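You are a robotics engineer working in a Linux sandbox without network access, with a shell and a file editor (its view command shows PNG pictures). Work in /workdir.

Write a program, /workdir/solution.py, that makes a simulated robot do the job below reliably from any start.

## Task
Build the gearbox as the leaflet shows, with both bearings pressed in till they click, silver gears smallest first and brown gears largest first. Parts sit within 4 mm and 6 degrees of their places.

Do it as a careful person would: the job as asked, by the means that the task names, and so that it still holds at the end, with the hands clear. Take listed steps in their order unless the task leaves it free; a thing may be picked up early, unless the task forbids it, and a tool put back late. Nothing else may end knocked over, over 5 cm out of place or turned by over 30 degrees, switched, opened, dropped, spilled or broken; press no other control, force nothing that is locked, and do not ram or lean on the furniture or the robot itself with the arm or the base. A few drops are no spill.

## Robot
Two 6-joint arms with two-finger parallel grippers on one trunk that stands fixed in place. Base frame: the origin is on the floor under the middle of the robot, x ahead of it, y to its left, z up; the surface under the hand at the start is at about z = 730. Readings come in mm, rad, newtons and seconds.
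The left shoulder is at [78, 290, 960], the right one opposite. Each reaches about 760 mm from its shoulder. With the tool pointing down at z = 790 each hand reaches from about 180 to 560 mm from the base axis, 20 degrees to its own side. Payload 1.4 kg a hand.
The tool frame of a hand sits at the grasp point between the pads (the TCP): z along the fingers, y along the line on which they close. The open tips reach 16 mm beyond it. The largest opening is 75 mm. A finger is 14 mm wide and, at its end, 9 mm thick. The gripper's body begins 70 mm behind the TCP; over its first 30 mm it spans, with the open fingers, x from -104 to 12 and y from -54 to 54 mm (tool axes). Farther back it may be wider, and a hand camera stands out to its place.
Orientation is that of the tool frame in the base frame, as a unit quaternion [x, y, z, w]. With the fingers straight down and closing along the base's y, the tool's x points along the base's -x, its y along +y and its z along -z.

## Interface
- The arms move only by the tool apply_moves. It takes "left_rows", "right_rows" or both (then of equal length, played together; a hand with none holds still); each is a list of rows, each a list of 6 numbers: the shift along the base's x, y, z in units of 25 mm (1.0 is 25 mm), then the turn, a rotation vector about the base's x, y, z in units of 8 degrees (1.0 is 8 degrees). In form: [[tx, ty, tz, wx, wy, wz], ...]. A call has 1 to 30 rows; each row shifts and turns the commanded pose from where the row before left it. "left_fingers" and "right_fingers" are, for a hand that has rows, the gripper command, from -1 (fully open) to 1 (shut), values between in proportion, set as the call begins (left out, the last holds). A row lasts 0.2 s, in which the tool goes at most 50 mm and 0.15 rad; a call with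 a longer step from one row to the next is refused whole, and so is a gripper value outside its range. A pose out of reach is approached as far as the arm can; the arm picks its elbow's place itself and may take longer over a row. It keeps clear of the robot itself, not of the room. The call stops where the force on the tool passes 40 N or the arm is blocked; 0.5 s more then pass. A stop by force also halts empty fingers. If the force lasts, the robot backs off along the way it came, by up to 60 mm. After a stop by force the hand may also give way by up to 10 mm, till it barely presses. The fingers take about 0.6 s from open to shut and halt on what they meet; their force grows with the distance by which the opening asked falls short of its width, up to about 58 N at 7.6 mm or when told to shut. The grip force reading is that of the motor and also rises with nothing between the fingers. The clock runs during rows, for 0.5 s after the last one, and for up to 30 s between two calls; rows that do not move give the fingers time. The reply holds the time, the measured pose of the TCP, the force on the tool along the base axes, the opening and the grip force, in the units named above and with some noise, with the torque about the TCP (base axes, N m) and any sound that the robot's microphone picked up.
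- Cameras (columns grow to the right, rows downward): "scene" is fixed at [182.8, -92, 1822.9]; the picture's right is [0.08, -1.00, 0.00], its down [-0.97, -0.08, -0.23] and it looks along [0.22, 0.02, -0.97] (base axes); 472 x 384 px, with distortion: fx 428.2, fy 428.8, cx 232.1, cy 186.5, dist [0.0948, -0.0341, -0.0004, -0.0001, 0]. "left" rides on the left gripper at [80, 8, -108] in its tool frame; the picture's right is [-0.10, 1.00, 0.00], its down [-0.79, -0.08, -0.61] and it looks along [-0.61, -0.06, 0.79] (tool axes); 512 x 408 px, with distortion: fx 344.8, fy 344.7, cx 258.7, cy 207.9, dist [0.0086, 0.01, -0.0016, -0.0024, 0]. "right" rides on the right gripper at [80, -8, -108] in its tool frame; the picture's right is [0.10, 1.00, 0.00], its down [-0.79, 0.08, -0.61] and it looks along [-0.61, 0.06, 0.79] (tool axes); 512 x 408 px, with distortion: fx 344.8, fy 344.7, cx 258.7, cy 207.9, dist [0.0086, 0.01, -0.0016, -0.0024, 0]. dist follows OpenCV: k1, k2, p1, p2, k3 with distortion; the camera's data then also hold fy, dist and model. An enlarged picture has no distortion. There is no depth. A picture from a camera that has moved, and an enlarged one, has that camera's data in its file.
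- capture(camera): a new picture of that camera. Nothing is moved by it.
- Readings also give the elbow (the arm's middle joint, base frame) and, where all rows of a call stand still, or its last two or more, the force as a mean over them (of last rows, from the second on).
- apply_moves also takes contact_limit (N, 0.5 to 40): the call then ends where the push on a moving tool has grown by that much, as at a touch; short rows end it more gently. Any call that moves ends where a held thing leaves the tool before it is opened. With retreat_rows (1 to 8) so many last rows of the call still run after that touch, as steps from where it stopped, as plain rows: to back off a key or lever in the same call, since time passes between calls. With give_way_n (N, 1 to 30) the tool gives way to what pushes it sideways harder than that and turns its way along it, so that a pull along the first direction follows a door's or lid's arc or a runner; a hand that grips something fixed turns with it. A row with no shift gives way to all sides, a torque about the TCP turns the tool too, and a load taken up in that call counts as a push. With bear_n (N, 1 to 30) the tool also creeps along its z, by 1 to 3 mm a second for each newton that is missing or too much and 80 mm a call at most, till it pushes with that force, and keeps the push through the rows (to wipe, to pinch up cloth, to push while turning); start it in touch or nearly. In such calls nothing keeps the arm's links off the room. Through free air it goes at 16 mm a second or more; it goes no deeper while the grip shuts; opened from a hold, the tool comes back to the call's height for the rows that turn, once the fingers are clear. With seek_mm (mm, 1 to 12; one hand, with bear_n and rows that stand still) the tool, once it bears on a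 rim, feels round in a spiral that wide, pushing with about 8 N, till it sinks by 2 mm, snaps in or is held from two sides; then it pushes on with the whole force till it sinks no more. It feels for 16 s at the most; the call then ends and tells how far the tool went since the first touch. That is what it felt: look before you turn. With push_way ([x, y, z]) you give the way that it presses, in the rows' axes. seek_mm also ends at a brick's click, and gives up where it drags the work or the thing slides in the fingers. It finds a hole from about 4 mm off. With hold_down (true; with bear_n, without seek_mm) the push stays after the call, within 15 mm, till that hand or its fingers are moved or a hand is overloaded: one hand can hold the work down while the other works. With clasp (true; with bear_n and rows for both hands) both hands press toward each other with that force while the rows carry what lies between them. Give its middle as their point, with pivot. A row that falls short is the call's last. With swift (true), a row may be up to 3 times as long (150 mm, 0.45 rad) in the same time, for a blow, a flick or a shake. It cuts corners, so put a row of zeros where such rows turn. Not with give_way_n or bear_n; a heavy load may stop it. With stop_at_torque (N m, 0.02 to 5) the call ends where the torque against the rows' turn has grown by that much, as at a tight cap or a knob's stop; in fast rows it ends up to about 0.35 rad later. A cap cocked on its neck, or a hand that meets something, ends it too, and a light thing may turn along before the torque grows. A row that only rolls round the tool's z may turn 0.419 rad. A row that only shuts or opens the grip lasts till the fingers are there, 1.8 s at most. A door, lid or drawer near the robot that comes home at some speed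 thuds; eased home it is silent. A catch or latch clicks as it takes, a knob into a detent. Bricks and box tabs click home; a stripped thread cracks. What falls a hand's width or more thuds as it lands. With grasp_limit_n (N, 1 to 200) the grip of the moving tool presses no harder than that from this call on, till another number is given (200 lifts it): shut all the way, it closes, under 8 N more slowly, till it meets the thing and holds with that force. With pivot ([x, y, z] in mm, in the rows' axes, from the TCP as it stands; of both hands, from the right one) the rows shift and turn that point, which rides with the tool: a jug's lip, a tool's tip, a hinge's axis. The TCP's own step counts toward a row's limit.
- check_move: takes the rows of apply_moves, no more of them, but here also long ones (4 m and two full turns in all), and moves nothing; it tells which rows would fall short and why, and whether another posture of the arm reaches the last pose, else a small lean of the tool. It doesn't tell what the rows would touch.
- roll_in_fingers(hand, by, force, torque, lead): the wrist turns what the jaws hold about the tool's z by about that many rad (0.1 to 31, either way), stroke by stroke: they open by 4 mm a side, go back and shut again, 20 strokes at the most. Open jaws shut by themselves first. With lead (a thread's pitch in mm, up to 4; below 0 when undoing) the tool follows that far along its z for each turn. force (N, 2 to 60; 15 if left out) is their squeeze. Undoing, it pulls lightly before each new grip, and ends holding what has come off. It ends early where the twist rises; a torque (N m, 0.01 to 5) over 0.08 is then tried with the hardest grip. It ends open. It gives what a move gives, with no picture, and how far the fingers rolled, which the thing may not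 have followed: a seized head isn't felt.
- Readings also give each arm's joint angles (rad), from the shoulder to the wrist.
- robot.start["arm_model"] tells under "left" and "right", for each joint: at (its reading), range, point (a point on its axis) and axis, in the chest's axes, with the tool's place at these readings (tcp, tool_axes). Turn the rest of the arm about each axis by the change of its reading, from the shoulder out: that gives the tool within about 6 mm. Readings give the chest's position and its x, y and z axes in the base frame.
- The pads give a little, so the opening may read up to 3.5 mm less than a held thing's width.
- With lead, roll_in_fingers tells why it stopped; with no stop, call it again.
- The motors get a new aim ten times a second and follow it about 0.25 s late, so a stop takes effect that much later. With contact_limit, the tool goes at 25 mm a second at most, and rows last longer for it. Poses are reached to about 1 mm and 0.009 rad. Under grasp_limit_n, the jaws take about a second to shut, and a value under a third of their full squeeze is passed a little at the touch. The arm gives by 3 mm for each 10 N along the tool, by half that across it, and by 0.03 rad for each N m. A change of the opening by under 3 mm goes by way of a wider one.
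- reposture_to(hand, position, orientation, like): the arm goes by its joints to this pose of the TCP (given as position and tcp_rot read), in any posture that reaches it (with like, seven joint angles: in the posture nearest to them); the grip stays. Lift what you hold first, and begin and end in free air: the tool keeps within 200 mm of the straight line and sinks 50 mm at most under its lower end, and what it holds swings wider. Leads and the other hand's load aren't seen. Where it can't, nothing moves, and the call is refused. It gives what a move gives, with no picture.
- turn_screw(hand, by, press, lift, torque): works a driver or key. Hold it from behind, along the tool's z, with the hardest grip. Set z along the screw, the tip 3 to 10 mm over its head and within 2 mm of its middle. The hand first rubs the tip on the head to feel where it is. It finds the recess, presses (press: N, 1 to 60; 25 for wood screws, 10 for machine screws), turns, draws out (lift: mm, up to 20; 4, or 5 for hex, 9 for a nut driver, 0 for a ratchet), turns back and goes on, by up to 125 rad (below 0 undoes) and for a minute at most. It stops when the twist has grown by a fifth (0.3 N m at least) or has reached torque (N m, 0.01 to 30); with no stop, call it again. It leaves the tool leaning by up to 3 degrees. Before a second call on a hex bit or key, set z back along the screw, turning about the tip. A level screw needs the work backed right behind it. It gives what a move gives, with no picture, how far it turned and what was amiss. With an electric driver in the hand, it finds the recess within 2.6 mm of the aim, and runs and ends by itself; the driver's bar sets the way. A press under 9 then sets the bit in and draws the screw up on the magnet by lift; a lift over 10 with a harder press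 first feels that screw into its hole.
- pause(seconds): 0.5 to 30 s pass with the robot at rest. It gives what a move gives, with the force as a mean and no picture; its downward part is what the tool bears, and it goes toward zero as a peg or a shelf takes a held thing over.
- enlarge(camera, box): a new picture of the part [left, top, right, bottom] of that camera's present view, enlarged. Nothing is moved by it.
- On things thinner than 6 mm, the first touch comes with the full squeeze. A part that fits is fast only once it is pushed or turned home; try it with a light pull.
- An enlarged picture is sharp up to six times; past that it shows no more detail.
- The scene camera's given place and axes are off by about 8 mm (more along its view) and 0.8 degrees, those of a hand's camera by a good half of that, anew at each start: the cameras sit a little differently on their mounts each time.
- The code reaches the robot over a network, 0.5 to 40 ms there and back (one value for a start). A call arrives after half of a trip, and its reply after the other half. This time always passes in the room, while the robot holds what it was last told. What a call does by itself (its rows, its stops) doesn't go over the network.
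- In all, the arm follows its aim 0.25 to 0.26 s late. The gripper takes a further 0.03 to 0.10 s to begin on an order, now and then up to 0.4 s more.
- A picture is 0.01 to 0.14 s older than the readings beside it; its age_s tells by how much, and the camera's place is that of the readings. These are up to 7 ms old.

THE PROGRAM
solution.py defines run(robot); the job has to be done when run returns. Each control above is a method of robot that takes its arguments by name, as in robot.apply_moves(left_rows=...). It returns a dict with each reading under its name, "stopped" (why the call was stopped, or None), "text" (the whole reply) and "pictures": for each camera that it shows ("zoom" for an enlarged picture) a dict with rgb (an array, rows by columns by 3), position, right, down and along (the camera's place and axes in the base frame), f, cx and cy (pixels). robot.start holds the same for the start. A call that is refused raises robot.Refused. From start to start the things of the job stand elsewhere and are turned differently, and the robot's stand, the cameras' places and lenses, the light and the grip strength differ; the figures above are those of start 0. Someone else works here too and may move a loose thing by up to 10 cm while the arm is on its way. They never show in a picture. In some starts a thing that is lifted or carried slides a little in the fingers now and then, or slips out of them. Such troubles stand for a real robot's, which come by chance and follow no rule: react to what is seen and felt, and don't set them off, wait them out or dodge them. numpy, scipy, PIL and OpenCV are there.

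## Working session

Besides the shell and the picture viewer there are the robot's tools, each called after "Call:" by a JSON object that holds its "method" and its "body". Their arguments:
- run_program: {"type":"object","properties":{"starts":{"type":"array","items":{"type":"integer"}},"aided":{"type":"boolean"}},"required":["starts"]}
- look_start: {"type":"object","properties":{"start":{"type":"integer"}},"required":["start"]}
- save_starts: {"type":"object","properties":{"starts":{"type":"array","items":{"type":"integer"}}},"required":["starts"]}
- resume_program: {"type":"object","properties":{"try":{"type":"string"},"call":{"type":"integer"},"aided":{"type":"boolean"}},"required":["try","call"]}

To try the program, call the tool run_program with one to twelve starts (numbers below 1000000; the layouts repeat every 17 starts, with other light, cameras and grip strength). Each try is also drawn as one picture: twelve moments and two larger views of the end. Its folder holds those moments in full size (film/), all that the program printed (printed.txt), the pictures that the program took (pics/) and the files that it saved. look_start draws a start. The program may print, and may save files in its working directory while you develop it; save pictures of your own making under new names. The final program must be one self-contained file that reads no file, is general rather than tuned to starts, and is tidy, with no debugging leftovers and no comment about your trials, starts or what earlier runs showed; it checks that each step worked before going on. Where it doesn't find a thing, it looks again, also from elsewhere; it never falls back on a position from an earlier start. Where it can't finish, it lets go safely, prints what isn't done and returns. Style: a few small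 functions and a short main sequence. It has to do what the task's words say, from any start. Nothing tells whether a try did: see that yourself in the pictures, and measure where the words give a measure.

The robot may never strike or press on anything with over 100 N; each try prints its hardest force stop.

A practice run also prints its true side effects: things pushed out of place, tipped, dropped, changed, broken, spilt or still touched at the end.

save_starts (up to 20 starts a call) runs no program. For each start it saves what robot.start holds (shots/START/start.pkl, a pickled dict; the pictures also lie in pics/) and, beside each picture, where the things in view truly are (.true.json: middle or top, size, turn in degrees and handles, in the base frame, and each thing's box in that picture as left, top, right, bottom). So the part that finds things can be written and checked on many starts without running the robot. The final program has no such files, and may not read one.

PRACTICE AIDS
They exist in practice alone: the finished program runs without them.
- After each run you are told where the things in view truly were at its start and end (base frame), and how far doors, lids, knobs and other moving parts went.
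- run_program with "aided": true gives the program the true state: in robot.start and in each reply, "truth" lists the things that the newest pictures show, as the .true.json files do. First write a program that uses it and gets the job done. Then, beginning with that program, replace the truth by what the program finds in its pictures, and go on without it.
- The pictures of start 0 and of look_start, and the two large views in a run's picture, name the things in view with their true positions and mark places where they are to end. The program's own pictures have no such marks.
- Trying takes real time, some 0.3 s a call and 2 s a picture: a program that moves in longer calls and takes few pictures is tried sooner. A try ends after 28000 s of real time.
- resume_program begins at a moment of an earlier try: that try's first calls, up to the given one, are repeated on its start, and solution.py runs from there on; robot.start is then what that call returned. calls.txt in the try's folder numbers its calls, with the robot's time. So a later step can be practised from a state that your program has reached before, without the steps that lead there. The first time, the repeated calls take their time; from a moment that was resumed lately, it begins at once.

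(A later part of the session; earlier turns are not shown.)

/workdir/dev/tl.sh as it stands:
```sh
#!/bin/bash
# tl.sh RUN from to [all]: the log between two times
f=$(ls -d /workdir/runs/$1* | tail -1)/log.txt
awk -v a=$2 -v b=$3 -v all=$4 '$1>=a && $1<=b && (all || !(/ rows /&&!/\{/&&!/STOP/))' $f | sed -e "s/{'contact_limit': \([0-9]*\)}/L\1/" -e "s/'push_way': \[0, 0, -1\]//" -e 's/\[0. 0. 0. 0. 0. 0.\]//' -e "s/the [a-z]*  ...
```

```bash
cd /workdir/src; cat e_bench.py f_plan.py
```

```text
# ---------------------------------------------------------------- what is on the table

GRID = np.array([[1.0, 0, 0], [0, 1, 700], [0, 0, 1]])      # from the table's x and y to a map's pixels
GRID_SIZE = (1100, 1400)
GRID_X, GRID_Y = np.meshgrid(*(np.arange(size, dtype=np.float32) - GRID[axis, 2] for axis, size in enumerate(GRID_SIZE)))


def map_values(image, points):
    u, v = np.moveaxis(points[..., :2] + GRID[:2, 2] + 0.5, -1, 0).astype(int)
    return image[v.clip(0, GRID_SIZE[1] - 1), u.clip(0, GRID_SIZE[0] - 1)]


def footprint(lump):
    return cv2.convexHull(np.round(lump[:, :2] + GRID[:2, 2]).astype(np.int32))


class Bench:
    """The arms, and what they have seen of the housing, the parts and the table."""

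    def __init__(self, robot):
        self.arms = [Arm(robot, "left"), Arm(robot, "right")]
        self.busy = self.arms[0]
        self.housing, self.parts = Housing(), leaflet_parts()
        self.clutter = np.ones(GRID_SIZE[::-1], np.float32)

    def use(self, arm):
        for other in self.arms:
            if other is not arm:
                other.park()
        self.busy = arm
        return arm

    def nearest_arm(self, point):
        return self.use(min(self.arms, key=lambda arm: norm(point - arm.base)))

    def seat(self, part):
        return self.housing.pose @ part.seat

    def stack(self, y):
        """The parts on the axis at this y of the housing that are in it, from the bottom up."""
        return [part for part in self.parts if part.seat[1, 3] == y and (part.fitted or part.placed)]

    def loose(self):
        """Whether there is a bearing in the housing that has not clicked, or has popped out since."""
        return sum(arm.clicks for arm in self.arms) < sum(part.fitted or part.placed for part in self.parts[:2])

    def next_part(self):
        waiting = [part for part in self.parts if part.in_the_way] + [part for part in self.parts if not part.fitted]
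        return self.busy.held or next(iter(waiting), None)

    def off_seat(self, part):
        """How far from its place the part was last seen: under 1 it sits, under 4 it is nearly in.
        It can't lie too deep, so that counts for little."""
        x, y, z = part.place - carry(self.seat(part), part.middle)
        return max(norm((x, y, max(z, z / 3))) / 3, tilt_of(part.pose) / 5)

    def may_rest(self, points, floor):
        """Whether the points lie where the parts are laid out or, for a raised floor, over the housing."""
        x, y, _ = np.moveaxis(points - self.housing.pose[:3, 3], -1, 0)
        if floor:
            return (abs(x) < 85) & (abs(y) < 125)
        return (-200 < x) & (x < 325) & (abs(y) < 430) & ((abs(x) > 45) | (abs(y) > 90))

    def face(self, arm, point, distance, swing=0.0, pitch=0.0):
        """Brings the arm's camera before the point, or as near there as it gets."""
        tools, cost = self.use(arm).view_poses(point, distance, swing, pitch)
        if self.housing.pose is not None:
            x, y, z = np.moveaxis(carry(tools, np.vstack(hand_lumps(75))), -1, 0)
            cost += 10 * (self.housing.fence(x, y, 20) - z).max(1).clip(0, 100)
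        try:
            arm.travel(tools[cost.argmin()])
        except Setback as setback:
            print(f"Looking from here, as {setback}.")

    def look(self, arm, thing=None, margin=0.0, width=100, placed=None):
        """A picture round the thing, in which the hand and what is built up above the thing don't count."""
        points = None if thing is None else carry(thing.pose if placed is None else placed, thing.hull)
        if margin:
            points = np.vstack([points + margin * step for step in np.vstack([np.eye(3), -np.eye(3)])])
        view = arm.look(points, width)
        level = np.vstack(thing.lumps())[:, 2].max() if thing in self.parts else TABLE
        built = [lump for part in self.parts if part.fitted and part is not thing for lump in part.lumps()]
        built += self.housing.lumps() if thing in self.parts else []
        view.hide(arm.lumps() + [np.maximum(lump, (-1e4, -1e4, level)) for lump in built if lump[:, 2].max() > level + 3])
        return view

    def sight_housing(self, arm, slack, expected=None):
        """Looks at the housing and corrects the arm's readings by it. Tells whether it was seen."""
        housing, bar = self.housing, self.housing.good - 0.1 * (expected is None)
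        expected = housing.pose if expected is None else expected
        view = self.look(arm, housing, slack, placed=expected)
        housing.seen_from(carry(inv(expected), view.eye))
        score, seen = view.follow(housing, expected, slack)
        if score > bar:
            housing.pose = pose(np.r_[seen[:2, 3], TABLE]) if housing.pose is None else housing.pose
            arm.learn(housing.pose @ inv(seen) @ arm.tool)
        return score > bar

    def find_housing(self, arm):
        """Searches for the housing from one place after another, and checks a find from close up."""
        for x, y in ((400, 0), (340, 100), (460, -100), (460, 100), (340, -100), (400, 0)):
            point = np.array([x, y, TABLE]) if self.housing.pose is None else self.housing.place
            self.face(arm, point, 420, y / 10)
            if arm.gauged or arm.gauge_fingers():
                self.housing.seen_from(1e4 * UP)
                if any(self.sight_housing(arm, 6, seen) for _, seen in arm.look(None, 510).search(self.housing)):
                    return self.calibrate(arm)
        raise Setback(f"the {arm.name} hand's camera did not find the housing and its own fingers")

    def calibrate(self, arm):
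        """Sights the housing in several postures, so that the arm's errors show."""
        for distance, swing, pitch in ((320, 0, 0), (260, 45, 0), (260, 35, 30), (260, -35, 30), (260, -45, 0)):
            self.face(arm, self.housing.place, distance, swing * arm.side, pitch)
            self.sight_housing(arm, 15)

    def track(self, arm, part, slack, grace=0.13):
        """Looks closely at the part where it should be, and tells whether it is there."""
        view = self.look(arm, part, slack + 6)
        score, seen = view.follow(part, part.pose, slack)
        expected = [part.place] + ([carry(self.seat(part), part.middle)] if part.placed else [])
        near = norm(carry(seen, part.middle) - expected, axis=1).min() < slack + 3
        if view.believes(part, score + grace * near, seen):
            part.pose, part.score = part.steadied(seen, np.eye(4)), score
            return True
        return False

    def scan(self, arm, view, parts, lead=0.0):
        """Searches the picture for these parts. A find at a new place is checked from close up,
        and has to lead the old one's score by so much."""
        anywhere = (0, 10, 30, 55, 80) if self.parts[2].fitted else (0, 10, 30)
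        laid_out = (0, 0, 0) if len(parts) < 4 else (0,)
        finds = [(score, part, seen) for part in parts
                 for score, seen in view.search(part, self.may_rest, anywhere if part.strayed else laid_out)]
        for score, part, seen in sorted(finds, key=lambda find: -find[0]):
            middle, before = carry(seen, part.middle), (part.pose, part.score)
            bar = 0 if part.pose is None else part.score + lead
            rivals = [other for other in self.parts + [self.housing] * isinstance(part, Shaft)
                      if other is not part and other.pose is not None and view.in_line(middle, other)]
            same = part.pose is not None and norm(part.place - middle) < 30
            if part not in parts or any(score < (part.good + 0.07 if part.strayed else rival.score) for rival in rivals):
                continue
            if part.pose is not None and score < max(part.good, 0 if same else part.score - 0.15):
                continue
            part.pose = seen
            if not (same and not part.doubtful or self.track(arm, part, 3, 0) and part.score > bar):
                part.pose, part.score = before
                continue
            parts = [other for other in parts if other is not part]
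            for rival in rivals:
                if not rival.fitted and norm(rival.place - middle) < 0.7 * (rival.radius + part.radius):
                    rival.pose = None

    def note_clutter(self, view, middle, radius):
        """Enters the picture's strong edges round this point in the map of the table."""
        to_picture = (view.lens @ inv(view.camera) @ pose((0, 0, TABLE + 6)))[:, [0, 1, 3]] @ inv(GRID)
        layers = np.dstack([cv2.GaussianBlur(view.field[..., 2] ** 10 * view.shown, (0, 0), 1), view.shown])
        layers = cv2.warpPerspective(layers, to_picture, GRID_SIZE, flags=cv2.INTER_LINEAR | cv2.WARP_INVERSE_MAP)
        fresh = (layers[..., 1] > 0.9) & (np.hypot(GRID_X - middle[0], GRID_Y - middle[1]) < radius)
        self.clutter[fresh] = cv2.dilate(layers[..., 0], np.ones((5, 5)))[fresh]

    def clear_round(self, part):
        """Takes the part's own edges off the map, and draws straight rims on where it hides them."""
        own = np.zeros_like(self.clutter)
        for lump in part.lumps():
            cv2.fillConvexPoly(own, footprint(lump), 1)
        own = cv2.dilate(own, cv2.getStructuringElement(cv2.MORPH_ELLIPSE, (13, 13))) > 0
        self.clutter[own] = 0
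        left, top = np.maximum(part.place[:2] + GRID[:2, 2] - 130, 0).astype(int)
        window = np.s_[top:top + 260, left:left + 260]
        patch = self.clutter[window].copy()
        for end in np.round(20 * circle(1, 0, 72)[:36, :2]).astype(int):
            stroke = cv2.line(np.zeros((41, 41), np.uint8), 20 - end, 20 + end, 1)
            rims = cv2.dilate(cv2.erode(patch, stroke), stroke, iterations=2)
            self.clutter[window] = np.maximum(self.clutter[window], rims * own[window])

    def outlooks(self, near):
        """Points of the table to look at, each with the distance, swing and pitch; first those round this place."""
        if near is not None:
            yield from ((np.r_[near[:2], TABLE + 10], 280, *angle) for angle in ((0, 0), (50, 25), (-50, 25), (0, 30)))
        for shift, *angle in ((0, 0, 0), (-60, 40, 0), (45, -40, 0), (20, 0, 25)):
            cells = [self.housing.pose[:3, 3] + (x + shift, y * side + shift * side / 2, 0) for side in (1, -1)
                     for x, y in ((-60, 90), (-60, 270), (90, 270), (240, 270), (240, 90), (90, 90))]
            for cell in cells if near is None else sorted(cells, key=lambda cell: norm(cell - near)):
                yield cell, 340, *angle

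    def survey(self, wanted, near=None, least=0):
        """Looks over the table from at least so many places, till the wanted parts are found."""
        for count, (point, distance, swing, pitch) in enumerate(self.outlooks(near)):
            bar = 0.06 if count < 2 * least else -1
            if count >= least and all(part.pose is not None and part.score > part.good + bar for part in wanted):
                return
            arm = self.nearest_arm(point)
            self.face(arm, point, distance, swing * arm.side, pitch)
            view = self.look(arm, width=300)
            self.note_clutter(view, point, 160)
            view.hide(arm.lumps())
            alike = [part.colour for part in wanted if part.strayed]
            self.scan(arm, view, [part for part in self.parts if part.pose is None or part in wanted and part.doubtful
                                  or part.colour in alike and not part.fitted])

    def find_again(self, part):
        """Looks for a part that has gone: in its seat, if it may have fallen there, and all over the table."""
        if part.last_place is not None and norm((part.last_place - self.seat(part)[:3, 3])[:2]) < 30:
            part.pose = self.seat(part)
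            self.face(self.busy, part.place, 250)
            if self.sight_housing(self.busy, 12) and self.track(self.busy, part, 25):
                part.placed = True
                return
            part.pose = None
        self.survey([part], part.last_place, least=part.steps // 2)
        if part.pose is None:
            raise GiveUp(f"the {part.name} was not found")
        part.placed = self.off_seat(part) < 4


# ---------------------------------------------------------------- planning

MARGINS = ((0, HOPELESS), (2, 15), (4, 6), (8, 2), (16, 1), (28, 0.5))     # the price of coming that close to a thing
STYLES = ((0, 14, 0, False), (6, 7, 0, False), (10, 12, 8, False), (10, 12, -8, False),    # of taking a part: the price,
          (16, 12, 0, True), (20, 7, 0, True), (24, 10, 8, True), (24, 10, -8, True))      # play, skew, whether high up


def skin(corners, step):
    """Points all over the surface of a lump of eight corners."""
    points = np.reshape(corners, (2, 2, 2, 3)).astype(float)
    for axis in range(3):
        first, last = np.moveaxis(points, axis, 0)
        points = np.moveaxis(np.linspace(first, last, int(norm(last - first, axis=-1).max() / step) + 2), 0, axis)
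    outer = np.ones(points.shape[:3], bool)
    outer[1:-1, 1:-1, 1:-1] = False
    return points[outer]


def hand_points(opening):
    """Points on the fingers and their way in, the gripper's body and its camera, in the tool frame."""
    way_in = [(x, side * (opening / 2 - 4), 16) for x in (-6, 0, 6) for side in (1, -1)]
    return np.vstack([skin(lump, step) for lump, step in zip(hand_lumps(opening), [7] * 4 + [11] * 4)] + [way_in])


def raised(tools, height):
    return pose(np.multiply.outer(height, (0, 0, 1))) @ tools


def aloft(arm, tools, points):
    """The poses, raised till the points are at a safe height, and drawn back as suits the arm and its camera."""
    lift = np.maximum(SAFE - carry(tools, points)[..., 2].min(-1, keepdims=True), 0)
    back, inward = tools[..., :3, 2] * (-1, -1, 0), unit((arm.base - tools[..., :3, 3]) * (1, 1, 0))
    options = np.array([pose(lift * ((0, 0, 1) + slope * back) + pull * inward) @ tools
                        for pull in (0, 20, 40, 60) for slope in (0.8, 0.4, 0)])
    best = np.maximum(arm.strain(options), 0.6).argmin(0)
    return np.take_along_axis(options, best[None, ..., None, None], 0)[0]


class Relief:
    """Height maps of all that the hand must not touch, grown by each of the margins."""

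    def __init__(self, bench, but, later=False):
        """With later, it is as it will be when the turn of the part that is left out has come."""
        lumps = bench.housing.lumps()
        for index, part in enumerate(bench.parts):
            placed = bench.seat(part) if later and index < bench.parts.index(but) else part.pose
            if part is not but and placed is not None:
                lumps += [carry(placed, lump) for lump in part.body()]
                if isinstance(part, Shaft) and placed is part.pose and not part.fitted:     # it topples at a touch
                    lumps.append(carry(placed, circle(8, part.height + 12, 8)[:, :3]))
        lumps.sort(key=lambda lump: lump[:, 2].max())
        self.maps, self.clutter = [], bench.clutter
        for margin, _ in MARGINS:
            self.maps.append(bench.housing.fence(GRID_X, GRID_Y, margin))
            for lump in lumps:
                cv2.fillConvexPoly(self.maps[-1], footprint(lump), lump[:, 2].max())
                cv2.polylines(self.maps[-1], [footprint(lump)], True, lump[:, 2].max(), 2 * margin + 1)

    def cost(self, points):
        """For each set of points, how close it comes to things, and how cluttered the table is under it."""
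        close = sum(price * (points[..., 2] < map_values(heights, points)).any(-1)
                    for heights, (_, price) in zip(self.maps, MARGINS))
        low = np.clip((TABLE + 30 - points[..., 2]) / 20, 0, 1)
        return close + 10 * (map_values(self.clutter, points) * low).max(-1)


def strain_cost(arm, tools, rise):
    strain = np.maximum(arm.strain(tools), arm.strain(raised(tools, rise)))
    return 30 * np.maximum(strain - 0.3, 0) ** 2 + 1.5 * strain + HOPELESS * (strain > 1)


def effort(arm, relief, tools, opening, rise):
    """The cost of coming down on each pose from so much above it."""
    cost = strain_cost(arm, tools, rise)
    able, points = cost < HOPELESS, hand_points(opening)
    if able.any():
        near = raised(tools[able], rise)
        high = aloft(arm, near, points[::5])
        between = 0.6 * near + 0.4 * high
        cost[able] += sum(relief.cost(carry(tools[able], points[(points[:, 2] > -62) == fingers])) for fingers in (0, 1))
        cost[able] += 0.3 * relief.cost(carry(between, points[::2]))
        cost[able] += HOPELESS * (np.maximum(arm.strain(high), arm.strain(between)) > 1)
    return cost


def seat_effort(bench, arm, relief, part, holds):
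    """For each hold, the least cost of taking the part to its seat, and the pose it then has there."""
    seats = bench.seat(part) @ turn("z", np.arange(0, 360, 10 if part.round else 180))
    tools = raised(seats[:, None] @ holds, part.lowered)
    cost = effort(arm, relief, tools, part.width + 8, part.entry - part.lowered)
    blind = part.measure(holds)[0] > 44        # the camera would not see the housing
    return cost.min(0) + part.hold_cost(holds) + HOPELESS * blind, seats[cost.argmin(0)]


def onward_cost(bench, arm, relief, part, detour):
    """For each way of holding the part, the cost of taking it to its seat, or of setting it down to take it anew."""
    holds = part.holds()[0]
    return np.minimum(seat_effort(bench, arm, relief, part, holds)[0], detour * (1 + part.hold_cost(holds) / 50))


def plan_pick(bench, part, later=False):
    """The best way to take the part: its cost, the arm, the tool's pose in the part's frame and the fingers' play."""
    relief, plans = Relief(bench, part, later), []
    onward = [onward_cost(bench, arm, relief, part, part.detour) for arm in bench.arms]
    for price, play, skew, high in STYLES:
        if any(plan[0] < price for plan in plans):
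            break
        holds = part.holds(skew=skew)
        tools = raised(part.pose, max(-part.clearance(part.pose), 0) + high * part.spare) @ holds
        price += tilt_of(tools @ DOWN) / 30
        for tool in part.tried:
            price += 10 * np.exp(-(angle_between(tools, tool) / 25) ** 2 - (norm(part.place - tool[:3, 3]) / 60) ** 2)
        for arm, rest in zip(bench.arms, onward):
            cost = effort(arm, relief, tools, part.width + play, part.rise(part.pose))
            cost += price + rest + angle_between(tools, arm.tool) / 60
            plans.append((cost.min(), arm, holds.reshape(-1, 4, 4)[cost.argmin()], play))
    return min(plans, key=lambda plan: plan[0])


def plan_retake(bench, part, places):
    """For each of these poses of the part, the least cost of taking it there and onward, and the tool's pose."""
    relief, holds, costs, tools = Relief(bench, part, True), part.holds(), [], []
    under_table = carry(places[0] @ holds, hand_points(part.width + 14)[::3])[..., 2].min(-1) < TABLE
    holds, under_table = (values[::3 if part.round else 1] for values in (holds, under_table))
    for arm in bench.arms:
        onward = onward_cost(bench, arm, relief, part, 30) + HOPELESS * under_table
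        for best in np.argsort(onward, axis=None)[:8]:
            tools.append(places @ holds.reshape(-1, 4, 4)[best])
            costs.append(onward.flat[best] + strain_cost(arm, tools[-1], 30))
    return np.min(costs, 0).clip(0, 90), np.array(tools)[np.argmin(costs, 0), np.arange(len(places))]


def plan_spot(bench, arm, part, laid):
    """The cost and the tool's pose of setting the held part down at the best free place, to be taken again there."""
    relief = Relief(bench, part)
    room = cv2.distanceTransform(((bench.clutter < 0.3) & (relief.maps[0] <= TABLE)).astype(np.uint8), cv2.DIST_L2, 5)
    _, fields, sizes, _ = cv2.connectedComponentsWithStats((room > 8).astype(np.uint8))
    room *= (sizes[:, -1] > 20000)[fields]      # a small field is the top of something
    spots = bench.housing.pose[:3, 3] + [(x, y, 0) for x in range(-80, 240, 16) for y in range(-320, 340, 16)]
    spots = spots[np.argsort(-map_values(room, spots))[:300]]
    places = (pose(spots)[:, None] @ turn("z", np.arange(0, 360, 20)) @ laid).reshape(-1, 4, 4)
    grips, hand = turn("z", np.arange(0, 360, 5)) @ inv(arm.grip), hand_points(part.width + 14)
    cost, again = plan_retake(bench, part, places)
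    for points in (carry(places, part.hull[::3]), carry(again, hand[::9])):
        cost += np.maximum(28 - (map_values(room, points) + (points[..., 2] - TABLE - 25).clip(0)).min(1), 0) ** 2 / 25
    tools = places @ (grips[(laid @ grips)[:, 2, 2].argmin()] if part.round else grips[0])
    drop = max(TABLE - carry(tools[0], hand)[:, 2].min() - 2, 0)     # where the hand would meet the table first
    tools = raised(tools, drop + 3)
    best = np.argsort(cost + strain_cost(arm, tools, 30) + 3 * RANDOM.random(len(cost)))[:500]
    cost = cost[best] + effort(arm, relief, tools[best], part.width + 14, 30) + drop ** 2 / 4
    cost += Relief(bench, part, True).cost(carry(again[best], hand)).clip(0, 30)
    return cost.min(), raised(tools[best[cost.argmin()]], -3)
```

```bash
cd /workdir/src; cat g_skills.py; cat ../dev/mk.py; cat ../dev/x_log.py
```

```text
# ---------------------------------------------------------------- handling a part

def steer(arm, aim, points, tolerance, tries=5):
    """Looks and moves in turn till these points of the tool are over those of the pose that aim gives.
    Tells how far off it ends."""
    for done in range(tries + 1):
        goal = aim()
        shifts, angle = carry(goal, points) - carry(arm.tool, points), angle_between(goal, arm.tool)
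        off = max(norm(shifts[:, :2], axis=1).max(), abs(shifts[:, 2].mean()) - 2.5, angle / 1.5)
        if off < tolerance * (1 + 0.15 * done) or done == tries:
            return off
        arm.nudge(goal, exact=True)


def load_points(arm):
    return np.vstack([hand_points(arm.opening)] + arm.held_lumps(np.eye(4)))


def rise_clear(arm):
    """Goes straight up as far as the arm easily can, then back to a safe height."""
    points = load_points(arm)
    lack = SAFE - carry(arm.tool, points)[:, 2].min()
    if lack > 8:
        heights = np.linspace(np.clip(lack - 70, 0, 22), lack, 20)
        arm.move(raised(arm.tool, heights[arm.strain(raised(arm.tool, heights)) < 0.7].max(initial=heights[0])), 0.3)
        arm.travel(aloft(arm, arm.tool, points), 0.6)


def come_over(bench, arm, goal, rise):
    """Travels to the safe height over the goal."""
    if not bench.use(arm).travel(aloft(arm, raised(goal, rise), load_points(arm)), 0.6 if arm.held else 1.0):
        raise Setback(f"the {arm.name} arm did not get where it was sent")


def look_over(bench, arm, part):
    """Brings the map up to date round the part, which may have been moved."""
    face = (turn("z", -heading(part.place - arm.base)) @ part.pose)[:3, 2]
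    steep = part.shade > 0 and tilt_of(part.pose) > 35
    bench.face(arm, part.place, 230, steep * np.clip(heading(-face), -80, 80), steep * 25)
    if norm(part.place - bench.housing.place) < 190:
        bench.sight_housing(arm, 15)
    if not bench.track(arm, part, 18):
        raise Lost(part)
    view = bench.look(arm, part, 90)
    view.hide(arm.lumps() + part.lumps())
    bench.scan(arm, view, [other for other in bench.parts if other is not part and not other.fitted], -0.1)
    bench.note_clutter(view, part.place, part.size + 70)
    bench.clear_round(part)


def reach_for(bench, arm, part, hold, play):
    """Steers the open fingers down to their hold on the part."""
    like, rise = part.pose, part.rise(part.pose)

    def aim(height, slack=5):
        if arm.sees(part, part.pose) and not bench.track(arm, part, slack):
            if height and arm.sees(part, part.pose, -0.05) and len(part.tried) < 3:
                raise Lost(part)
        return raised(part.turned_like(part.pose, like) @ hold, height)

    arm.nudge(raised(like @ hold, rise + 16), exact=True)
    arm.nudge(aim(rise, 10), exact=True)
    if steer(arm, lambda: aim(rise), TIPS, play / 7) > 5:
        raise Setback(f"the hand did not get over the {part.name}")
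    miss = (part.turned_like(part.pose, like) @ hold - arm.tool)[:3, 3]
    for grace in (0, 0, part.spare, part.spare + 1):
        arm.nudge(pose(miss) @ arm.tool)
        miss = (aim(0) - arm.tool)[:3, 3]
        if abs(miss[2]) < max(part.leeway, grace + 1) and norm(miss[:2]) < 3 + grace / 2:
            return
        if arm.bears and miss[2] < -part.spare - 3:
            break
        miss *= 0.8
    raise Setback(f"the fingers did not get down round the {part.name}")


def draw_in(bench, part):
    """Drags a part that lies too far out a little closer. The open hand lies on its side, one fingertip in the bore."""
    arm = bench.nearest_arm(part.place)
    out = unit((part.place - arm.base) * (1, 1, 0))
    grips = np.array([turn("z", heading(out)) @ turn("y", -pitch) @ turn("z", 90 * side) @ DOWN @ pose((0, -39 * side, -16))
                      for pitch in range(30, 66, 2) for side in (1, -1)])

    def aim(height):
        return pose(carry(part.pose, (0, 0, part.height + height)) + 2 * out)

    costs = effort(arm, Relief(bench, part), aim(-5) @ grips, 70, 20) + tilt_of(grips @ DOWN) / 3
    grip = grips[costs.argmin()]
    come_over(bench, arm, aim(0) @ grip, 20)
    arm.open(75)
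    for height in (36, 12, 12):
        arm.nudge(aim(height) @ grip, exact=True)
        bench.track(arm, part, 6)
    arm.touch_down((aim(-4) @ grip)[2, 3])
    arm.send([np.r_[-2 * out, 0, 0, 0]] * 20, bear_n=2, push_way=[0, 0, -1])
    part.pose = pose(-20 * out) @ part.pose
    rise_clear(arm)


def pick(bench, part):
    """Takes the part and lifts it."""
    arm = plan_pick(bench, part)[1]
    look_over(bench, arm, part)
    cost, arm, hold, play = plan_pick(bench, part)
    far = min(norm((part.place - arm.base)[:2]) for arm in bench.arms) > 640
    flat_ring = isinstance(part, (Gear, Bearing)) and tilt_of(part.pose) < 15
    if far and flat_ring and (cost > HOPELESS or arm.strain(part.pose @ hold) > 0.7):
        return draw_in(bench, part)
    part.tried.append(part.pose @ hold)
    if cost > HOPELESS:
        part.forget()
        raise Setback(f"there is no way to take the {part.name}")
    come_over(bench, arm, part.pose @ hold, part.rise(part.pose))
    arm.open(part.width + play)
    reach_for(bench, arm, part, hold, play)
    arm.shut(part)
    part.tried.pop()
    rise_clear(arm)


def check_hold(arm):
    """Finds how the part sits in the fingers, unless it can't be seen there. Tells whether all is well."""
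    part = arm.held
    end_on = isinstance(part, Shaft) and -65 < part.measure(inv(arm.grip))[0] < 0
    if end_on or not arm.sees(part, arm.tool @ arm.grip):
        return True
    view = arm.look(np.vstack(arm.held_lumps(arm.tool)), 200)
    view.hide([])
    for slack in (4, 15):
        expected = arm.tool @ arm.grip
        score, seen = view.follow(part, expected, slack)
        if view.believes(part, score + 0.13, seen):
            arm.grip = inv(arm.tool) @ part.steadied(seen, expected)
            return True
    return False


def gauged(bench, arm, goal):
    """Hands the goal back once the housing has shown where the tool truly is."""
    if not any(bench.sight_housing(arm, slack) for slack in (4, 12, 20)):
        raise Setback("lost sight of the housing")
    return goal


def lower(bench, arm, part, seated, width):
    """Lowers the part from over its seat, feeling round for it if need be. Tells whether it is caught there."""
    def miss():
        goal = gauged(bench, arm, seated)
        return (carry(arm.tool @ arm.grip, part.guides) - carry(goal @ arm.grip, part.guides)).mean(0)

    height = part.lowered if isinstance(part, Gear) else -6
    arm.nudge(raised(arm.tool, seated[2, 3] + height - arm.tool[2, 3]), limit=13)
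    offset = miss()
    if isinstance(part, Bearing) or offset[2] > part.caught:
        arm.bear_down(15, seek_mm=width)
        offset = miss()
    return offset[2] < part.caught and norm(offset[:2]) < (2.2 if isinstance(part, Bearing) else 5)


def place(bench, arm, part, like):
    """Takes the held part to its seat, and lets go once it is caught there."""
    def over_seat(height):
        return raised(part.turned_like(bench.seat(part), like) @ inv(arm.grip), height)

    come_over(bench, arm, over_seat(0), part.entry)
    arm.nudge(over_seat(part.entry + (4 if bench.sight_housing(arm, 10) else 14)), exact=True)
    for width in (6, 9, 9):
        check_hold(arm)
        if steer(arm, lambda: gauged(bench, arm, over_seat(part.entry)), carry(arm.grip, part.guides), 0.9, 6) > 4:
            continue
        if lower(bench, arm, part, over_seat(0), width):
            arm.open(part.width + 8)
            part.placed = True
            return rise_clear(arm)
        arm.move(raised(arm.tool, (over_seat(part.entry + 8) - arm.tool)[2, 3]), 0.2)
    for below in bench.stack(part.seat[1, 3])[-1:]:
        below.fitted, below.placed = False, True
    raise Setback(f"the {part.name} did not go in")


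def set_down(bench, arm):
    """Puts the held part on a free spot of the table."""
    part = arm.held
    plans = [plan_spot(bench, arm, part, laid) for laid in part.lays(part.measure(inv(arm.grip))[0])]
    cost, goal = min(plans, key=lambda plan: plan[0])
    if cost > HOPELESS:
        raise Setback(f"there is no room to set the {part.name} down")
    cv2.fillConvexPoly(bench.clutter, footprint(np.vstack(arm.held_lumps(goal))), 1)
    come_over(bench, arm, goal, 30)
    arm.nudge(raised(goal, 28))
    arm.nudge(raised(goal, 14), exact=True)
    arm.touch_down(goal[2, 3])
    if (arm.tool - goal)[2, 3] > 16:
        raise Setback(f"the {part.name} did not get down to the table")
    arm.open(part.width + 14)
    if part.odd_tilt(part.pose) > 22:
        part.forget()
    rise_clear(arm)


def deliver(bench, arm, part):
    """Takes the held part to its seat or, if its turn has not come or the hold is no good, to the table."""
    if not arm.spoilt:
        arm.spoilt, part.in_the_way = True, False
        if not check_hold(arm):
            raise Setback(f"can't tell how the {part.name} sits in the fingers")
        if not all(other.fitted for other in bench.parts[:bench.parts.index(part)]):
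            return set_down(bench, arm)
        cost, seats = seat_effort(bench, arm, Relief(bench, part), part, inv(arm.grip)[None])
        if cost[0] < part.detour + 8:
            return place(bench, arm, part, seats[0])
    part.detour = min(2 * part.detour, 60)
    set_down(bench, arm)


def press(bench, arm, part, force):
    """Pushes on a bearing with both fingertips, one of them on its high side, or on the top of its shaft."""
    opening = 1.3 * part.radius if isinstance(part, Bearing) else 0
    tools = bench.seat(part) @ part.holds(part.height + part.depth).reshape(-1, 4, 4)
    cost = effort(arm, Relief(bench, part), raised(tools, 1), opening, 10) + (tilt_of(tools @ DOWN) / 10) ** 2
    cost += angle_between(tools, arm.tool) / 30 + 60 * abs(tools[:, :2, 0] @ part.pose[:2, 2])
    goal = raised(tools[cost.argmin()], 14)
    come_over(bench, arm, goal, 0)
    arm.open(opening)
    arm.nudge(goal, exact=True)
    steer(arm, lambda: gauged(bench, arm, goal), TIPS, 1.5)
    clicks = arm.clicks
    arm.nudge(raised(arm.tool, -24), limit=12)
    if arm.clicks <= clicks:
        arm.bear_down(force)
    rise_clear(arm)


def inspect(bench, part):
    """Looks how the part lies in the housing, if need be from several sides. Tells how far off it is."""
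    arm, offs = bench.busy, []
    for swing in (None, 0, 40, -40):
        if swing is not None:
            bench.face(arm, part.place, 230, swing)
        if bench.sight_housing(arm, 10) and (bench.track(arm, part, 8) or bench.track(arm, part, 20)):
            offs.append(bench.off_seat(part))
            if offs[-1] < 1 or offs[-1] > 1.6 or len(offs) == 2:
                return offs[-1]
    raise Lost(part)


def make_fast(bench, part):
    """Sees that the part sits, and presses the bearings till each has clicked, this part's first."""
    off = inspect(bench, part)
    if off < 4 and bench.loose():
        y = part.seat[1, 3] or bench.parts[0].seat[1, 3]
        for force in (20, 30):
            for pressed in bench.stack(y)[:2][-1:] + bench.stack(-y)[:2][-1:]:
                if bench.loose():
                    press(bench, bench.busy, pressed, force)
        off = inspect(bench, part)
    part.fitted = off < 1 and not (isinstance(part, Bearing) and bench.loose() and part.steps < 12)
    part.placed = False


def recover(bench, part, setback):
    """Takes note of a part that has gone, and brings the hand to a safe height."""
    for _ in range(3):
        print(f"Trying again: {setback}.")
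        if isinstance(setback, Lost):
            part.forget()
        try:
            bench.busy.rest(1.0)
            return rise_clear(bench.busy)
        except Setback as further:
            setback = further
    raise GiveUp(f"the {bench.busy.name} arm is stuck")


def shut_in(bench, part):
    """Whether the part could be taken now, but hardly once the gearbox has grown."""
    if part.pose is None or norm(part.place - bench.housing.place) > 220:
        return False
    later = plan_pick(bench, part, later=True)[0]
    return later > 25 and later > plan_pick(bench, part)[0] + 3


def work_on(bench, part):
    """Does what the part needs next."""
    part.steps += 1
    if part.steps > 36:
        raise GiveUp(f"the {part.name} could not be brought to its place")
    try:
        if bench.busy.held:
            deliver(bench, bench.busy, part)
        elif part.pose is None:
            bench.find_again(part)
        elif part.placed:
            make_fast(bench, part)
        else:
            pick(bench, part)
    except Setback as setback:
        recover(bench, part, setback)


def withdraw(bench):
    """Sets down what a hand still holds, and takes both hands out of the way."""
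    for arm in bench.arms:
        try:
            rise_clear(arm)
            if arm.held:
                set_down(bench, arm)
            arm.park()
        except (Setback, GiveUp) as setback:
            print(f"Could not withdraw: {setback}.")


def run(robot):
    bench = Bench(robot)
    try:
        for arm in bench.arms:
            bench.find_housing(arm)
        bench.survey(bench.parts, least=12)
        for part in bench.parts[3:]:
            part.in_the_way = shut_in(bench, part)
        while part := bench.next_part():
            work_on(bench, part)
        print("The gearbox is built" + (", but a bearing would not click." if bench.loose() else "."))
    except (GiveUp, Setback, robot.Refused) as reason:
        missing = ", ".join(part.name for part in bench.parts if not part.fitted)
        print(f"Stopped, as {reason}. Not built in: {missing}.")
    withdraw(bench)
import glob,sys
src=''.join(open(f).read() for f in sorted(glob.glob('/workdir/src/[a-y]_*.py')))
for f in sys.argv[1:]: src+='\n\n'+open(f).read()
open('/workdir/solution.py','w').write(src.rstrip('\n')+'\n'); compile(src,'s','exec'); print(src.count('\n'),'lines')
# ---- development logging (not part of the final program)
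import pickle as _pk, time as _t, os as _os, builtins as _b, traceback as _tb
cv2.setNumThreads(1); np.set_printoptions(precision=1,suppress=True,linewidth=200)
_out=open('log.txt','w'); _os.makedirs('v',exist_ok=True); _S=dict(n=0,t=0,calls=0,bench=None)
def _log(*a): _b.print('%6.1f'%_S['t'],*a,file=_out,flush=True)
def print(*a): _log('PRINT',*a)
def _wrap(owner,name,before=None,after=None):
    f=owner[name] if isinstance(owner,dict) else getattr(owner,name)
    def g(*a,**k):
        if before: before(*a,**k)
        r=f(*a,**k)
        if after: after(r,*a,**k)
        return r
    owner.__setitem__(name,g) if isinstance(owner,dict) else setattr(owner,name,g)
def _look(v,arm,*a,**k):
    _S['n']+=1; v.n=_S['n']
    _pk.dump(dict(jpg=cv2.imencode('.jpg',v.rgb,[1,95])[1],f=v.f,cx=v.lens[0,2],cy=v.lens[1,2],camera=v.camera,tool=arm.tool,w=arm.opening,h=arm.name),open('v/%d.pkl'%v.n,'wb'))
_wrap(Arm,'look',after=_look)
def _follow(r,v,th,placed,slack):
    _pk.dump((th.name,r[1],placed,r[0],slack,np.packbits(v.shown>0)),open('v/%d.fit'%v.n,'wb'))
    _log('  see#%d'%v.n,th.name,'%.2f'%r[0],'c%.1f'%v.colour_share(th,r[1][None])[0],carry(r[1],th.middle),'d',carry(r[1],th.middle)-carry(placed,th.middle),'tilt %.1f'%tilt_of(r[1]))
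_wrap(View,'follow',after=_follow)
def _send(r,arm,rows,**o):
    p=arm.reply; _S['t']=p['time']; rows=np.array(rows,float); extra=[l for l in p['text'].split('\n') if not l.startswith(('time','left','right','chest','stopped','picture')) and ':' in l and 'head pan' not in l or 'seek' in l]
    _log(' ',arm.name[0],'rows',len(rows),rows.sum(0),o or '','->',arm.tool[:3,3],'F',np.array(p[arm.name+'_force']),'w',arm.opening,'s%.2f'%arm.strain(arm.tool),('STOP '+r.split(': ',1)[-1][:32]) if r else '',*extra)
def _noted(r,arm,reply):
    if 'heard' in reply['text']: _log('SOUND',reply['text'].partition('heard:')[2].partition('\n')[0],'clicks',arm.clicks)
_wrap(Arm,'note',after=_noted)
_wrap(Arm,'send',after=_send)
_G=globals()
def _plan(r,bench,part,*a,**k):
    T=part.pose@r[2]; _log(' plan',part.name,'cost %.1f'%r[0],r[1].name,'slant %.0f'%np.degrees(np.arctan2(-r[2][2,0],-r[2][2,2])),'off %.0f'%part.measure(r[2])[1],'pitch %.0f'%(180-tilt_of(T)),'head %.0f'%heading(-T[:3,0]),'skew %.0f'%np.degrees(r[2][2,1]),'play',r[3],'at',part.place)
_wrap(_G,'plan_pick',after=_plan)
_wrap(_G,'steer',after=lambda r,*a,**k:_log(' steer off %.2f'%r))
_wrap(_G,'inspect',after=lambda r,b,p:_log(' MISFIT',p.name,r<1,p.place-carry(b.seat(p),p.middle),'%.1f'%tilt_of(p.pose)))
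def _gauge(r,b,arm,*a):
    if arm.held and r:
        T=arm.tool@arm.grip; S=arm.held.turned_like(b.seat(arm.held),T); _log('   err',(carry(T,arm.held.guides)-carry(S,arm.held.guides)).ravel(),'tilt %.1f'%tilt_of(T))
_wrap(Bench,'sight_housing',after=_gauge)
_wrap(_G,'check_hold',after=lambda r,arm,*a:_log(' hold',arm.held.name,carry(arm.grip,(0,0,arm.held.grip_height)),'slant %.1f side %.1f'%(arm.held.measure(inv(arm.grip))[0],np.degrees(arm.grip[1,2])),'w',arm.opening))
for _n in('pick','place','press','set_down','draw_in','inspect','deliver','make_fast'):
    if _n in _G: _wrap(_G,_n,before=lambda *a,_n=_n,**k:_log('==',_n,*[x.name for x in a if hasattr(x,'name')],'calls',_S['calls']))
_wrap(Bench,'survey',before=lambda *a,**k:_log('== survey'),after=lambda r,b,*a,**k:_log(' map','; '.join(f"{p.name} {None if p.pose is None else np.round(p.place).astype(int)} {p.score:.2f}" for p in b.parts if not p.fitted)))
_wrap(Bench,'__init__',after=lambda r,b,*a:_S.update(bench=b))
class _Counter:
    def __init__(s,r): s._r=r
    def __getattr__(s,n):
        f=getattr(s._r,n)
        if not callable(f) or isinstance(f,type): return f
        def g(*a,**k): _S['calls']+=1; r=f(*a,**k); _S['rt']=r.get('time',_S.get('rt')); return r
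        return g
def _save(bench,*a,**k):
    th=lambda p:{k:v for k,v in p.__dict__.items() if k in('pose','score','last_place','placed','fitted','tried','detour','in_the_way','steps')}
    ar=lambda a:{k:(v.name if k=='held' and v else v) for k,v in a.__dict__.items() if k not in('robot','reply')}
    _os.makedirs('st',exist_ok=True)
    _pk.dump(dict(parts=[th(p) for p in bench.parts],housing=bench.housing.pose,arms=[ar(a) for a in bench.arms],busy=bench.busy.name,clutter=cv2.imencode('.png',(bench.clutter*255).astype(np.uint8))[1]),open('st/%d_%.1f.pkl'%(_S['calls'],_S['rt']),'wb'))
for _n in('pick','deliver','make_fast'): _wrap(_G,_n,before=_save)
_binit=Bench.__init__
def _resume(b,robot):
    if robot.start['time']<1: return _binit(b,robot)
    import glob
    f=sorted(glob.glob('/workdir/runs/*_start%s*/st/*_%.1f.pkl'%(_os.getcwd().split('start')[-1].split('_')[0].split('/')[0] if 'start' in _os.getcwd() else '',robot.start['time'])))[-1]; D=_pk.load(open(f,'rb')); _log('RESUME',f); _S['resumed']=1
    b.housing,b.parts=Housing(),leaflet_parts(); b.housing.pose=D['housing']; b.arms=[]; b.clutter=cv2.imdecode(D['clutter'],0).astype(np.float32)/255
    for p,d in zip(b.parts,D['parts']): p.__dict__.update(d)
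    for d in D['arms']:
        a=Arm.__new__(Arm); a.__dict__.update(d); a.robot=robot; a.clicks=d.get('clicks',OLD_CLICKS*(a.name=='left')); a.held={p.name:p for p in b.parts}.get(a.held); b.arms.append(a)
    r=robot.pause(seconds=.5); _S['calls']+=int(f.split('/')[-1].split('_')[0])
    for a in b.arms: a.note(r)
    b.busy=[a for a in b.arms if a.name==D['busy']][0]; _S['bench']=b; _fh,_sv=b.find_housing,b.survey
    b.find_housing=lambda arm:None; b.survey=lambda w,*a:None if w is b.parts else _sv(w,*a)
Bench.__init__=_resume
_work=work_on
def work_on(bench,part):
    _work(bench,part)
    if part.name==STOP_AFTER and part.fitted: raise GiveUp('dev stop')
STOP_AFTER=None; OLD_CLICKS=0
_si=shut_in
def shut_in(b,p): return p.in_the_way if _S.get('resumed') else _si(b,p)
_run=run
def run(robot):
    t=_t.time()
    try: _run(_Counter(robot))
    except Exception: _log(_tb.format_exc()); _b.print('CRASH')
    b=_S['bench']; _b.print('fitted',sum(p.fitted for p in b.parts),'loose',b.loose()); _log('END real %.0f'%(_t.time()-t),'cpu %.0f'%_t.process_time(),'calls',_S['calls'],'fitted',sum(p.fitted for p in b.parts),'clicks',sum(a.clicks for a in b.arms),'housing',b.housing.pose[:3,3]); cv2.imwrite('clutter.png',(b.clutter*255).astype(np.uint8))
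_wrap(View,"search",after=lambda r,v,th,*a,**k:r and getattr(th,"strayed",False) and _log("  find#%d"%v.n,th.name,' | '.join('%.2f %s t%.0f'%(s,carry(T,th.middle).round(),tilt_of(T)) for s,T in r[:3])))
def _hump(arm,target,pace=1.0,dip=0):
    st=arm.strain(arm.arc(target,dip,20))
    if dip or st.max()>max(st[0],st[-1],.55)+.05: _log('HUMP %.2f %.2f %.2f'%(st[0],st.max(),st[-1]),'dip',dip)
_wrap(Arm,'move',before=_hump)
```

```bash
cd /workdir/dev; ./tl.sh 041_start73 780 830 | cut -c1-200; echo; ./tl.sh 041_start73 1060 1170 | cut -c1-200
```

```text
 782.3 l rows 3 fingers -0.62 -> [479.2 160. 861.2] F [-3.7 0.9 -0.2] w 60.7 s0.00 
 786.9 l rows 20 [-2. -0.2 -76.2 0.1 0.5 -0.1] L14 -> [475.4 160.7 786.7] F [-1.7 0.5 1. ] w 60.7 s0.00 
 786.9 see#167 medium brown gear 0.76 c1.0 [473.8 157. 736.8] d [-3.5 -2.9 -1.7] tilt 0.7
 789.1 l rows 7 [-0.8 -3. -17.1 -0. -0.1 -0. ] L14 -> [475.3 157.8 769.9] F [-1. 1.1 0.4] w 60.7 s0.00 
 789.1 see#168 medium brown gear 0.67 c1.0 [474.9 157.2 736.5] d [1. 0.2 -0.3] tilt 0.7
 789.1 steer off 0.06
 791.6 l rows 4 [0.1 -0. -16.7 -0. -0. -0. ] L14 -> [474.1 156.9 748.4] F [-1.8 1.6 2.6] w 60.4 s0.00 
 791.6 see#169 medium brown gear 0.65 c1.0 [475.6 158.2 737.1] d [0.7 1. 0.6] tilt 0.6
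 792.6 l rows 1 [0.3 1.1 3. 0. 0. -0. ] L14 -> [475.4 156.7 749. ] F [-1.2 1.1 0.8] w 60.4 s0.00 
 792.6 see#170 medium brown gear 0.60 c1.0 [474.4 157.2 738.7] d [-1.3 -1. 1.6] tilt 0.5
 793.6 l rows 1 [0.2 1.1 3. -0. -0. -0. ] L14 -> [475.8 157.9 749.9] F [3.9 -0.8 -0.9] w 60.5 s0.00 
 793.6 see#171 medium brown gear 0.63 c1.0 [475.6 158.2 738.6] d [1.1 1. -0.1] tilt 0.5
 800.1 l rows 5 fingers 1 -> [476.8 155.9 749.6] F [2.7 -0.8 -2.4] w 48.8 s0.00 
 801.5 l rows 3 fingers -0.62 -> [476.6 156.5 750.7] F [-1.7 0.7 -0.6] w 60.7 s0.00 
 801.5 PRINT Trying again: the fingers did not shut on the medium brown gear alone.
 808.7 == pick medium brown gear calls 473
 808.7 plan medium brown gear cost 11.6 left slant 0 off 0 pitch 0 head 50 skew 0 play 14 at [477.1 155.8 739.4]
 812.6 see#172 medium brown gear 0.88 c1.0 [478.2 154.5 737.6] d [1. -1.3 -1.7] tilt 0.2
 812.6 plan medium brown gear cost 11.5 left slant 0 off 0 pitch 0 head -61 skew 0 play 14 at [478.2 154.5 737.6]
 822.3 l rows 3 fingers -0.62 -> [482.2 152.3 860.7] F [-3. 1.8 -0.5] w 60.7 s0.00 
 827.7 l rows 20 [-4. 2.2 -76.5 0.2 -0.2 0.1] L14 -> [477.2 156.4 782.1] F [-0.1 -0.3 1.7] w 60.7 s0.00 
 827.7 see#174 medium brown gear 0.80 c1.0 [476.5 155. 736.6] d [-1.7 0.4 -1. ] tilt 0.5
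 829.7 l rows 6 [1.2 -2. -12.6 0.3 0. 0.6] L14 -> [477. 154.4 768.9] F [-0.2 -0.4 0.4] w 60.7 s0.00 
 829.7 see#175 medium brown gear 0.76 c1.0 [477.1 153.6 737.1] d [0.6 -1.3 0.5] tilt 0.6
 829.7 steer off 0.71

1062.2 r rows 4 [0.7 -0.6 -17.5 -0. -0. -0. ] L14 -> [244.9 -236.2 748.1] F [0.5 1. 1.8] w 31.8 s0.94 
1062.2 see#233 bridge 0.68 c0.9 [239.9 -177.1 734.3] d [-1.6 2.1 -0. ] tilt 1.2
1066.9 r rows 5 fingers 1 -> [245.4 -236.5 748.8] F [-1.3 0.2 0.3] w 17.1 s0.97 
1068.0 HUMP 1.22 1.32 1.05 dip 0
1071.7 == deliver right bridge calls 640
1071.7 see#234 bridge 0.61 c0.9 [244. -215.3 849.6] d [-0.4 -2. 1. ] tilt 1.5
1071.7 hold bridge [-42.3 0.4 37.5] slant 25.0 side -0.0 w 17.1
1071.7 == set_down right calls 641
1094.7 r rows 21 [23.4 -25.5 -84.9 0.1 0.1 -0.9] L14 -> [314.6 -273.3 780.5] F [-0.4 -0.3 -0.3] w 17.4 s0.00 
1096.7 r rows 7 [3. 4.6 -16.4 0.7 -0.2 0.7] L14 -> [317.8 -267.3 763.1] F [-0.7 -0.2 0.7] w 17.4 s0.00 
1097.6 r rows 2 [0. 0. -3. 0. 0. 0.] L7 -> [319. -267.3 761. ] F [-0.6 0.2 0.8] w 17.4 s0.00 
1098.5 r rows 2 [0. 0. -3. 0. 0. 0.] L7 -> [317.1 -267.6 757.3] F [-0.5 -0.6 0.1] w 16.9 s0.00 
1099.5 r rows 2 [0. 0. -3. 0. 0. 0.] L7 -> [318.8 -267.9 754.9] F [-0.5 0.3 1.2] w 16.9 s0.00 
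1100.4 r rows 2 [0. 0. -3. 0. 0. 0.] L7 -> [317.6 -268.9 752.3] F [-1.8 0.2 3.7] w 16.9 s0.00 
1101.4 r rows 2 [0. 0. -3. 0. 0. 0.] L7 -> [319.1 -267.3 749.8] F [-1.5 -0.7 6.4] w 16.9 s0.00 
1102.7 r rows 2 [0. 0. -3. 0. 0. 0.] L7 -> [318.6 -269.9 748.5] F [-1.9 2.4 5.9] w 16.9 s0.00 STOP force
1103.8 r rows 2 [0. 0. -3. 0. 0. 0.] L7 -> [318.6 -269.9 748.5] F [-1.8 3.8 7.2] w 16.9 s0.00 STOP force
1106.4 r rows 3 fingers 0.14 -> [315.1 -268.5 746.5] F [0.4 0.3 -0.6] w 31.9 s0.00 
1111.4 == pick bridge calls 657
1111.4 plan bridge cost 12.7 right slant 10 off 2 pitch 10 head -50 skew 0 play 14 at [353.6 -311.4 734.7]
1116.8 see#235 bridge 0.93 c0.9 [354.6 -312.5 732.7] d [1.1 -1. -2. ] tilt 3.0
1116.8 plan bridge cost 4.1 right slant 10 off 2 pitch 10 head -49 skew 0 play 14 at [354.6 -312.5 732.7]
1125.2 r rows 3 fingers 0.14 -> [343.5 -295.9 859.9] F [0.9 0.3 0.1] w 31.9 s0.00 
1130.8 r rows 21 [11.1 -15.4 -80.3 -1. -0.9 -1. ] L14 -> [356.5 -312.2 779.9] F [-2.6 0.3 1.3] w 31.9 s0.00 
1130.8 see#237 bridge 0.77 c0.9 [354.7 -313.6 734.6] d [0. -1.2 1.8] tilt 0.9
1133.5 r rows 6 [-2.2 1.2 -14. 2. -2.2 0.8] L14 -> [353.9 -313.4 765.8] F [0.3 0.5 1.4] w 31.9 s0.00 
1133.5 see#238 bridge 0.77 c0.9 [354.2 -309.9 735.4] d [-0.5 3.7 0.8] tilt 0.7
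1135.7 r rows 7 [-0.9 3.4 0.8 0.9 0.4 0.2] L14 -> [352.1 -308.4 766.7] F [0.1 0.3 0.6] w 31.9 s0.00 
1135.7 see#239 bridge 0.79 c0.9 [354.4 -312.1 736.7] d [0.1 -2.2 1.3] tilt 1.1
1135.7 steer off 1.38
1137.3 r rows 4 [0. -1.4 -17.2 0. 0. -0. ] L14 -> [352.8 -309.5 749.5] F [-1.2 0.7 1.5] w 31.9 s0.00 
1137.3 see#240 bridge 0.80 c0.9 [352.6 -311.4 735.5] d [-1.9 0.6 -1.2] tilt 0.7
1139.3 r rows 5 fingers 1 -> [352.8 -311. 749. ] F [-2.2 1.3 2.9] w 17.2 s0.00 
1144.3 r rows 3 fingers 0.14 -> [358.6 -310.6 827.6] F [-3.3 0.3 0.3] w 32.1 s0.00 
1144.3 PRINT Trying again: the bridge is not where it should be.
1148.2 == survey
1153.0 find#241 bridge 0.91 [362. -310. 734.] t3
1153.0 see#242 bridge 0.93 c0.9 [361.8 -309.4 734. ] d [0.2 0.2 -0.1] tilt 2.8
1161.8 map bridge [362 -309 734] 0.93
1161.8 == pick bridge calls 686
1161.8 plan bridge cost 11.5 right slant 10 off 2 pitch 11 head -46 skew 0 play 14 at [361.8 -309.4 734. ]
```

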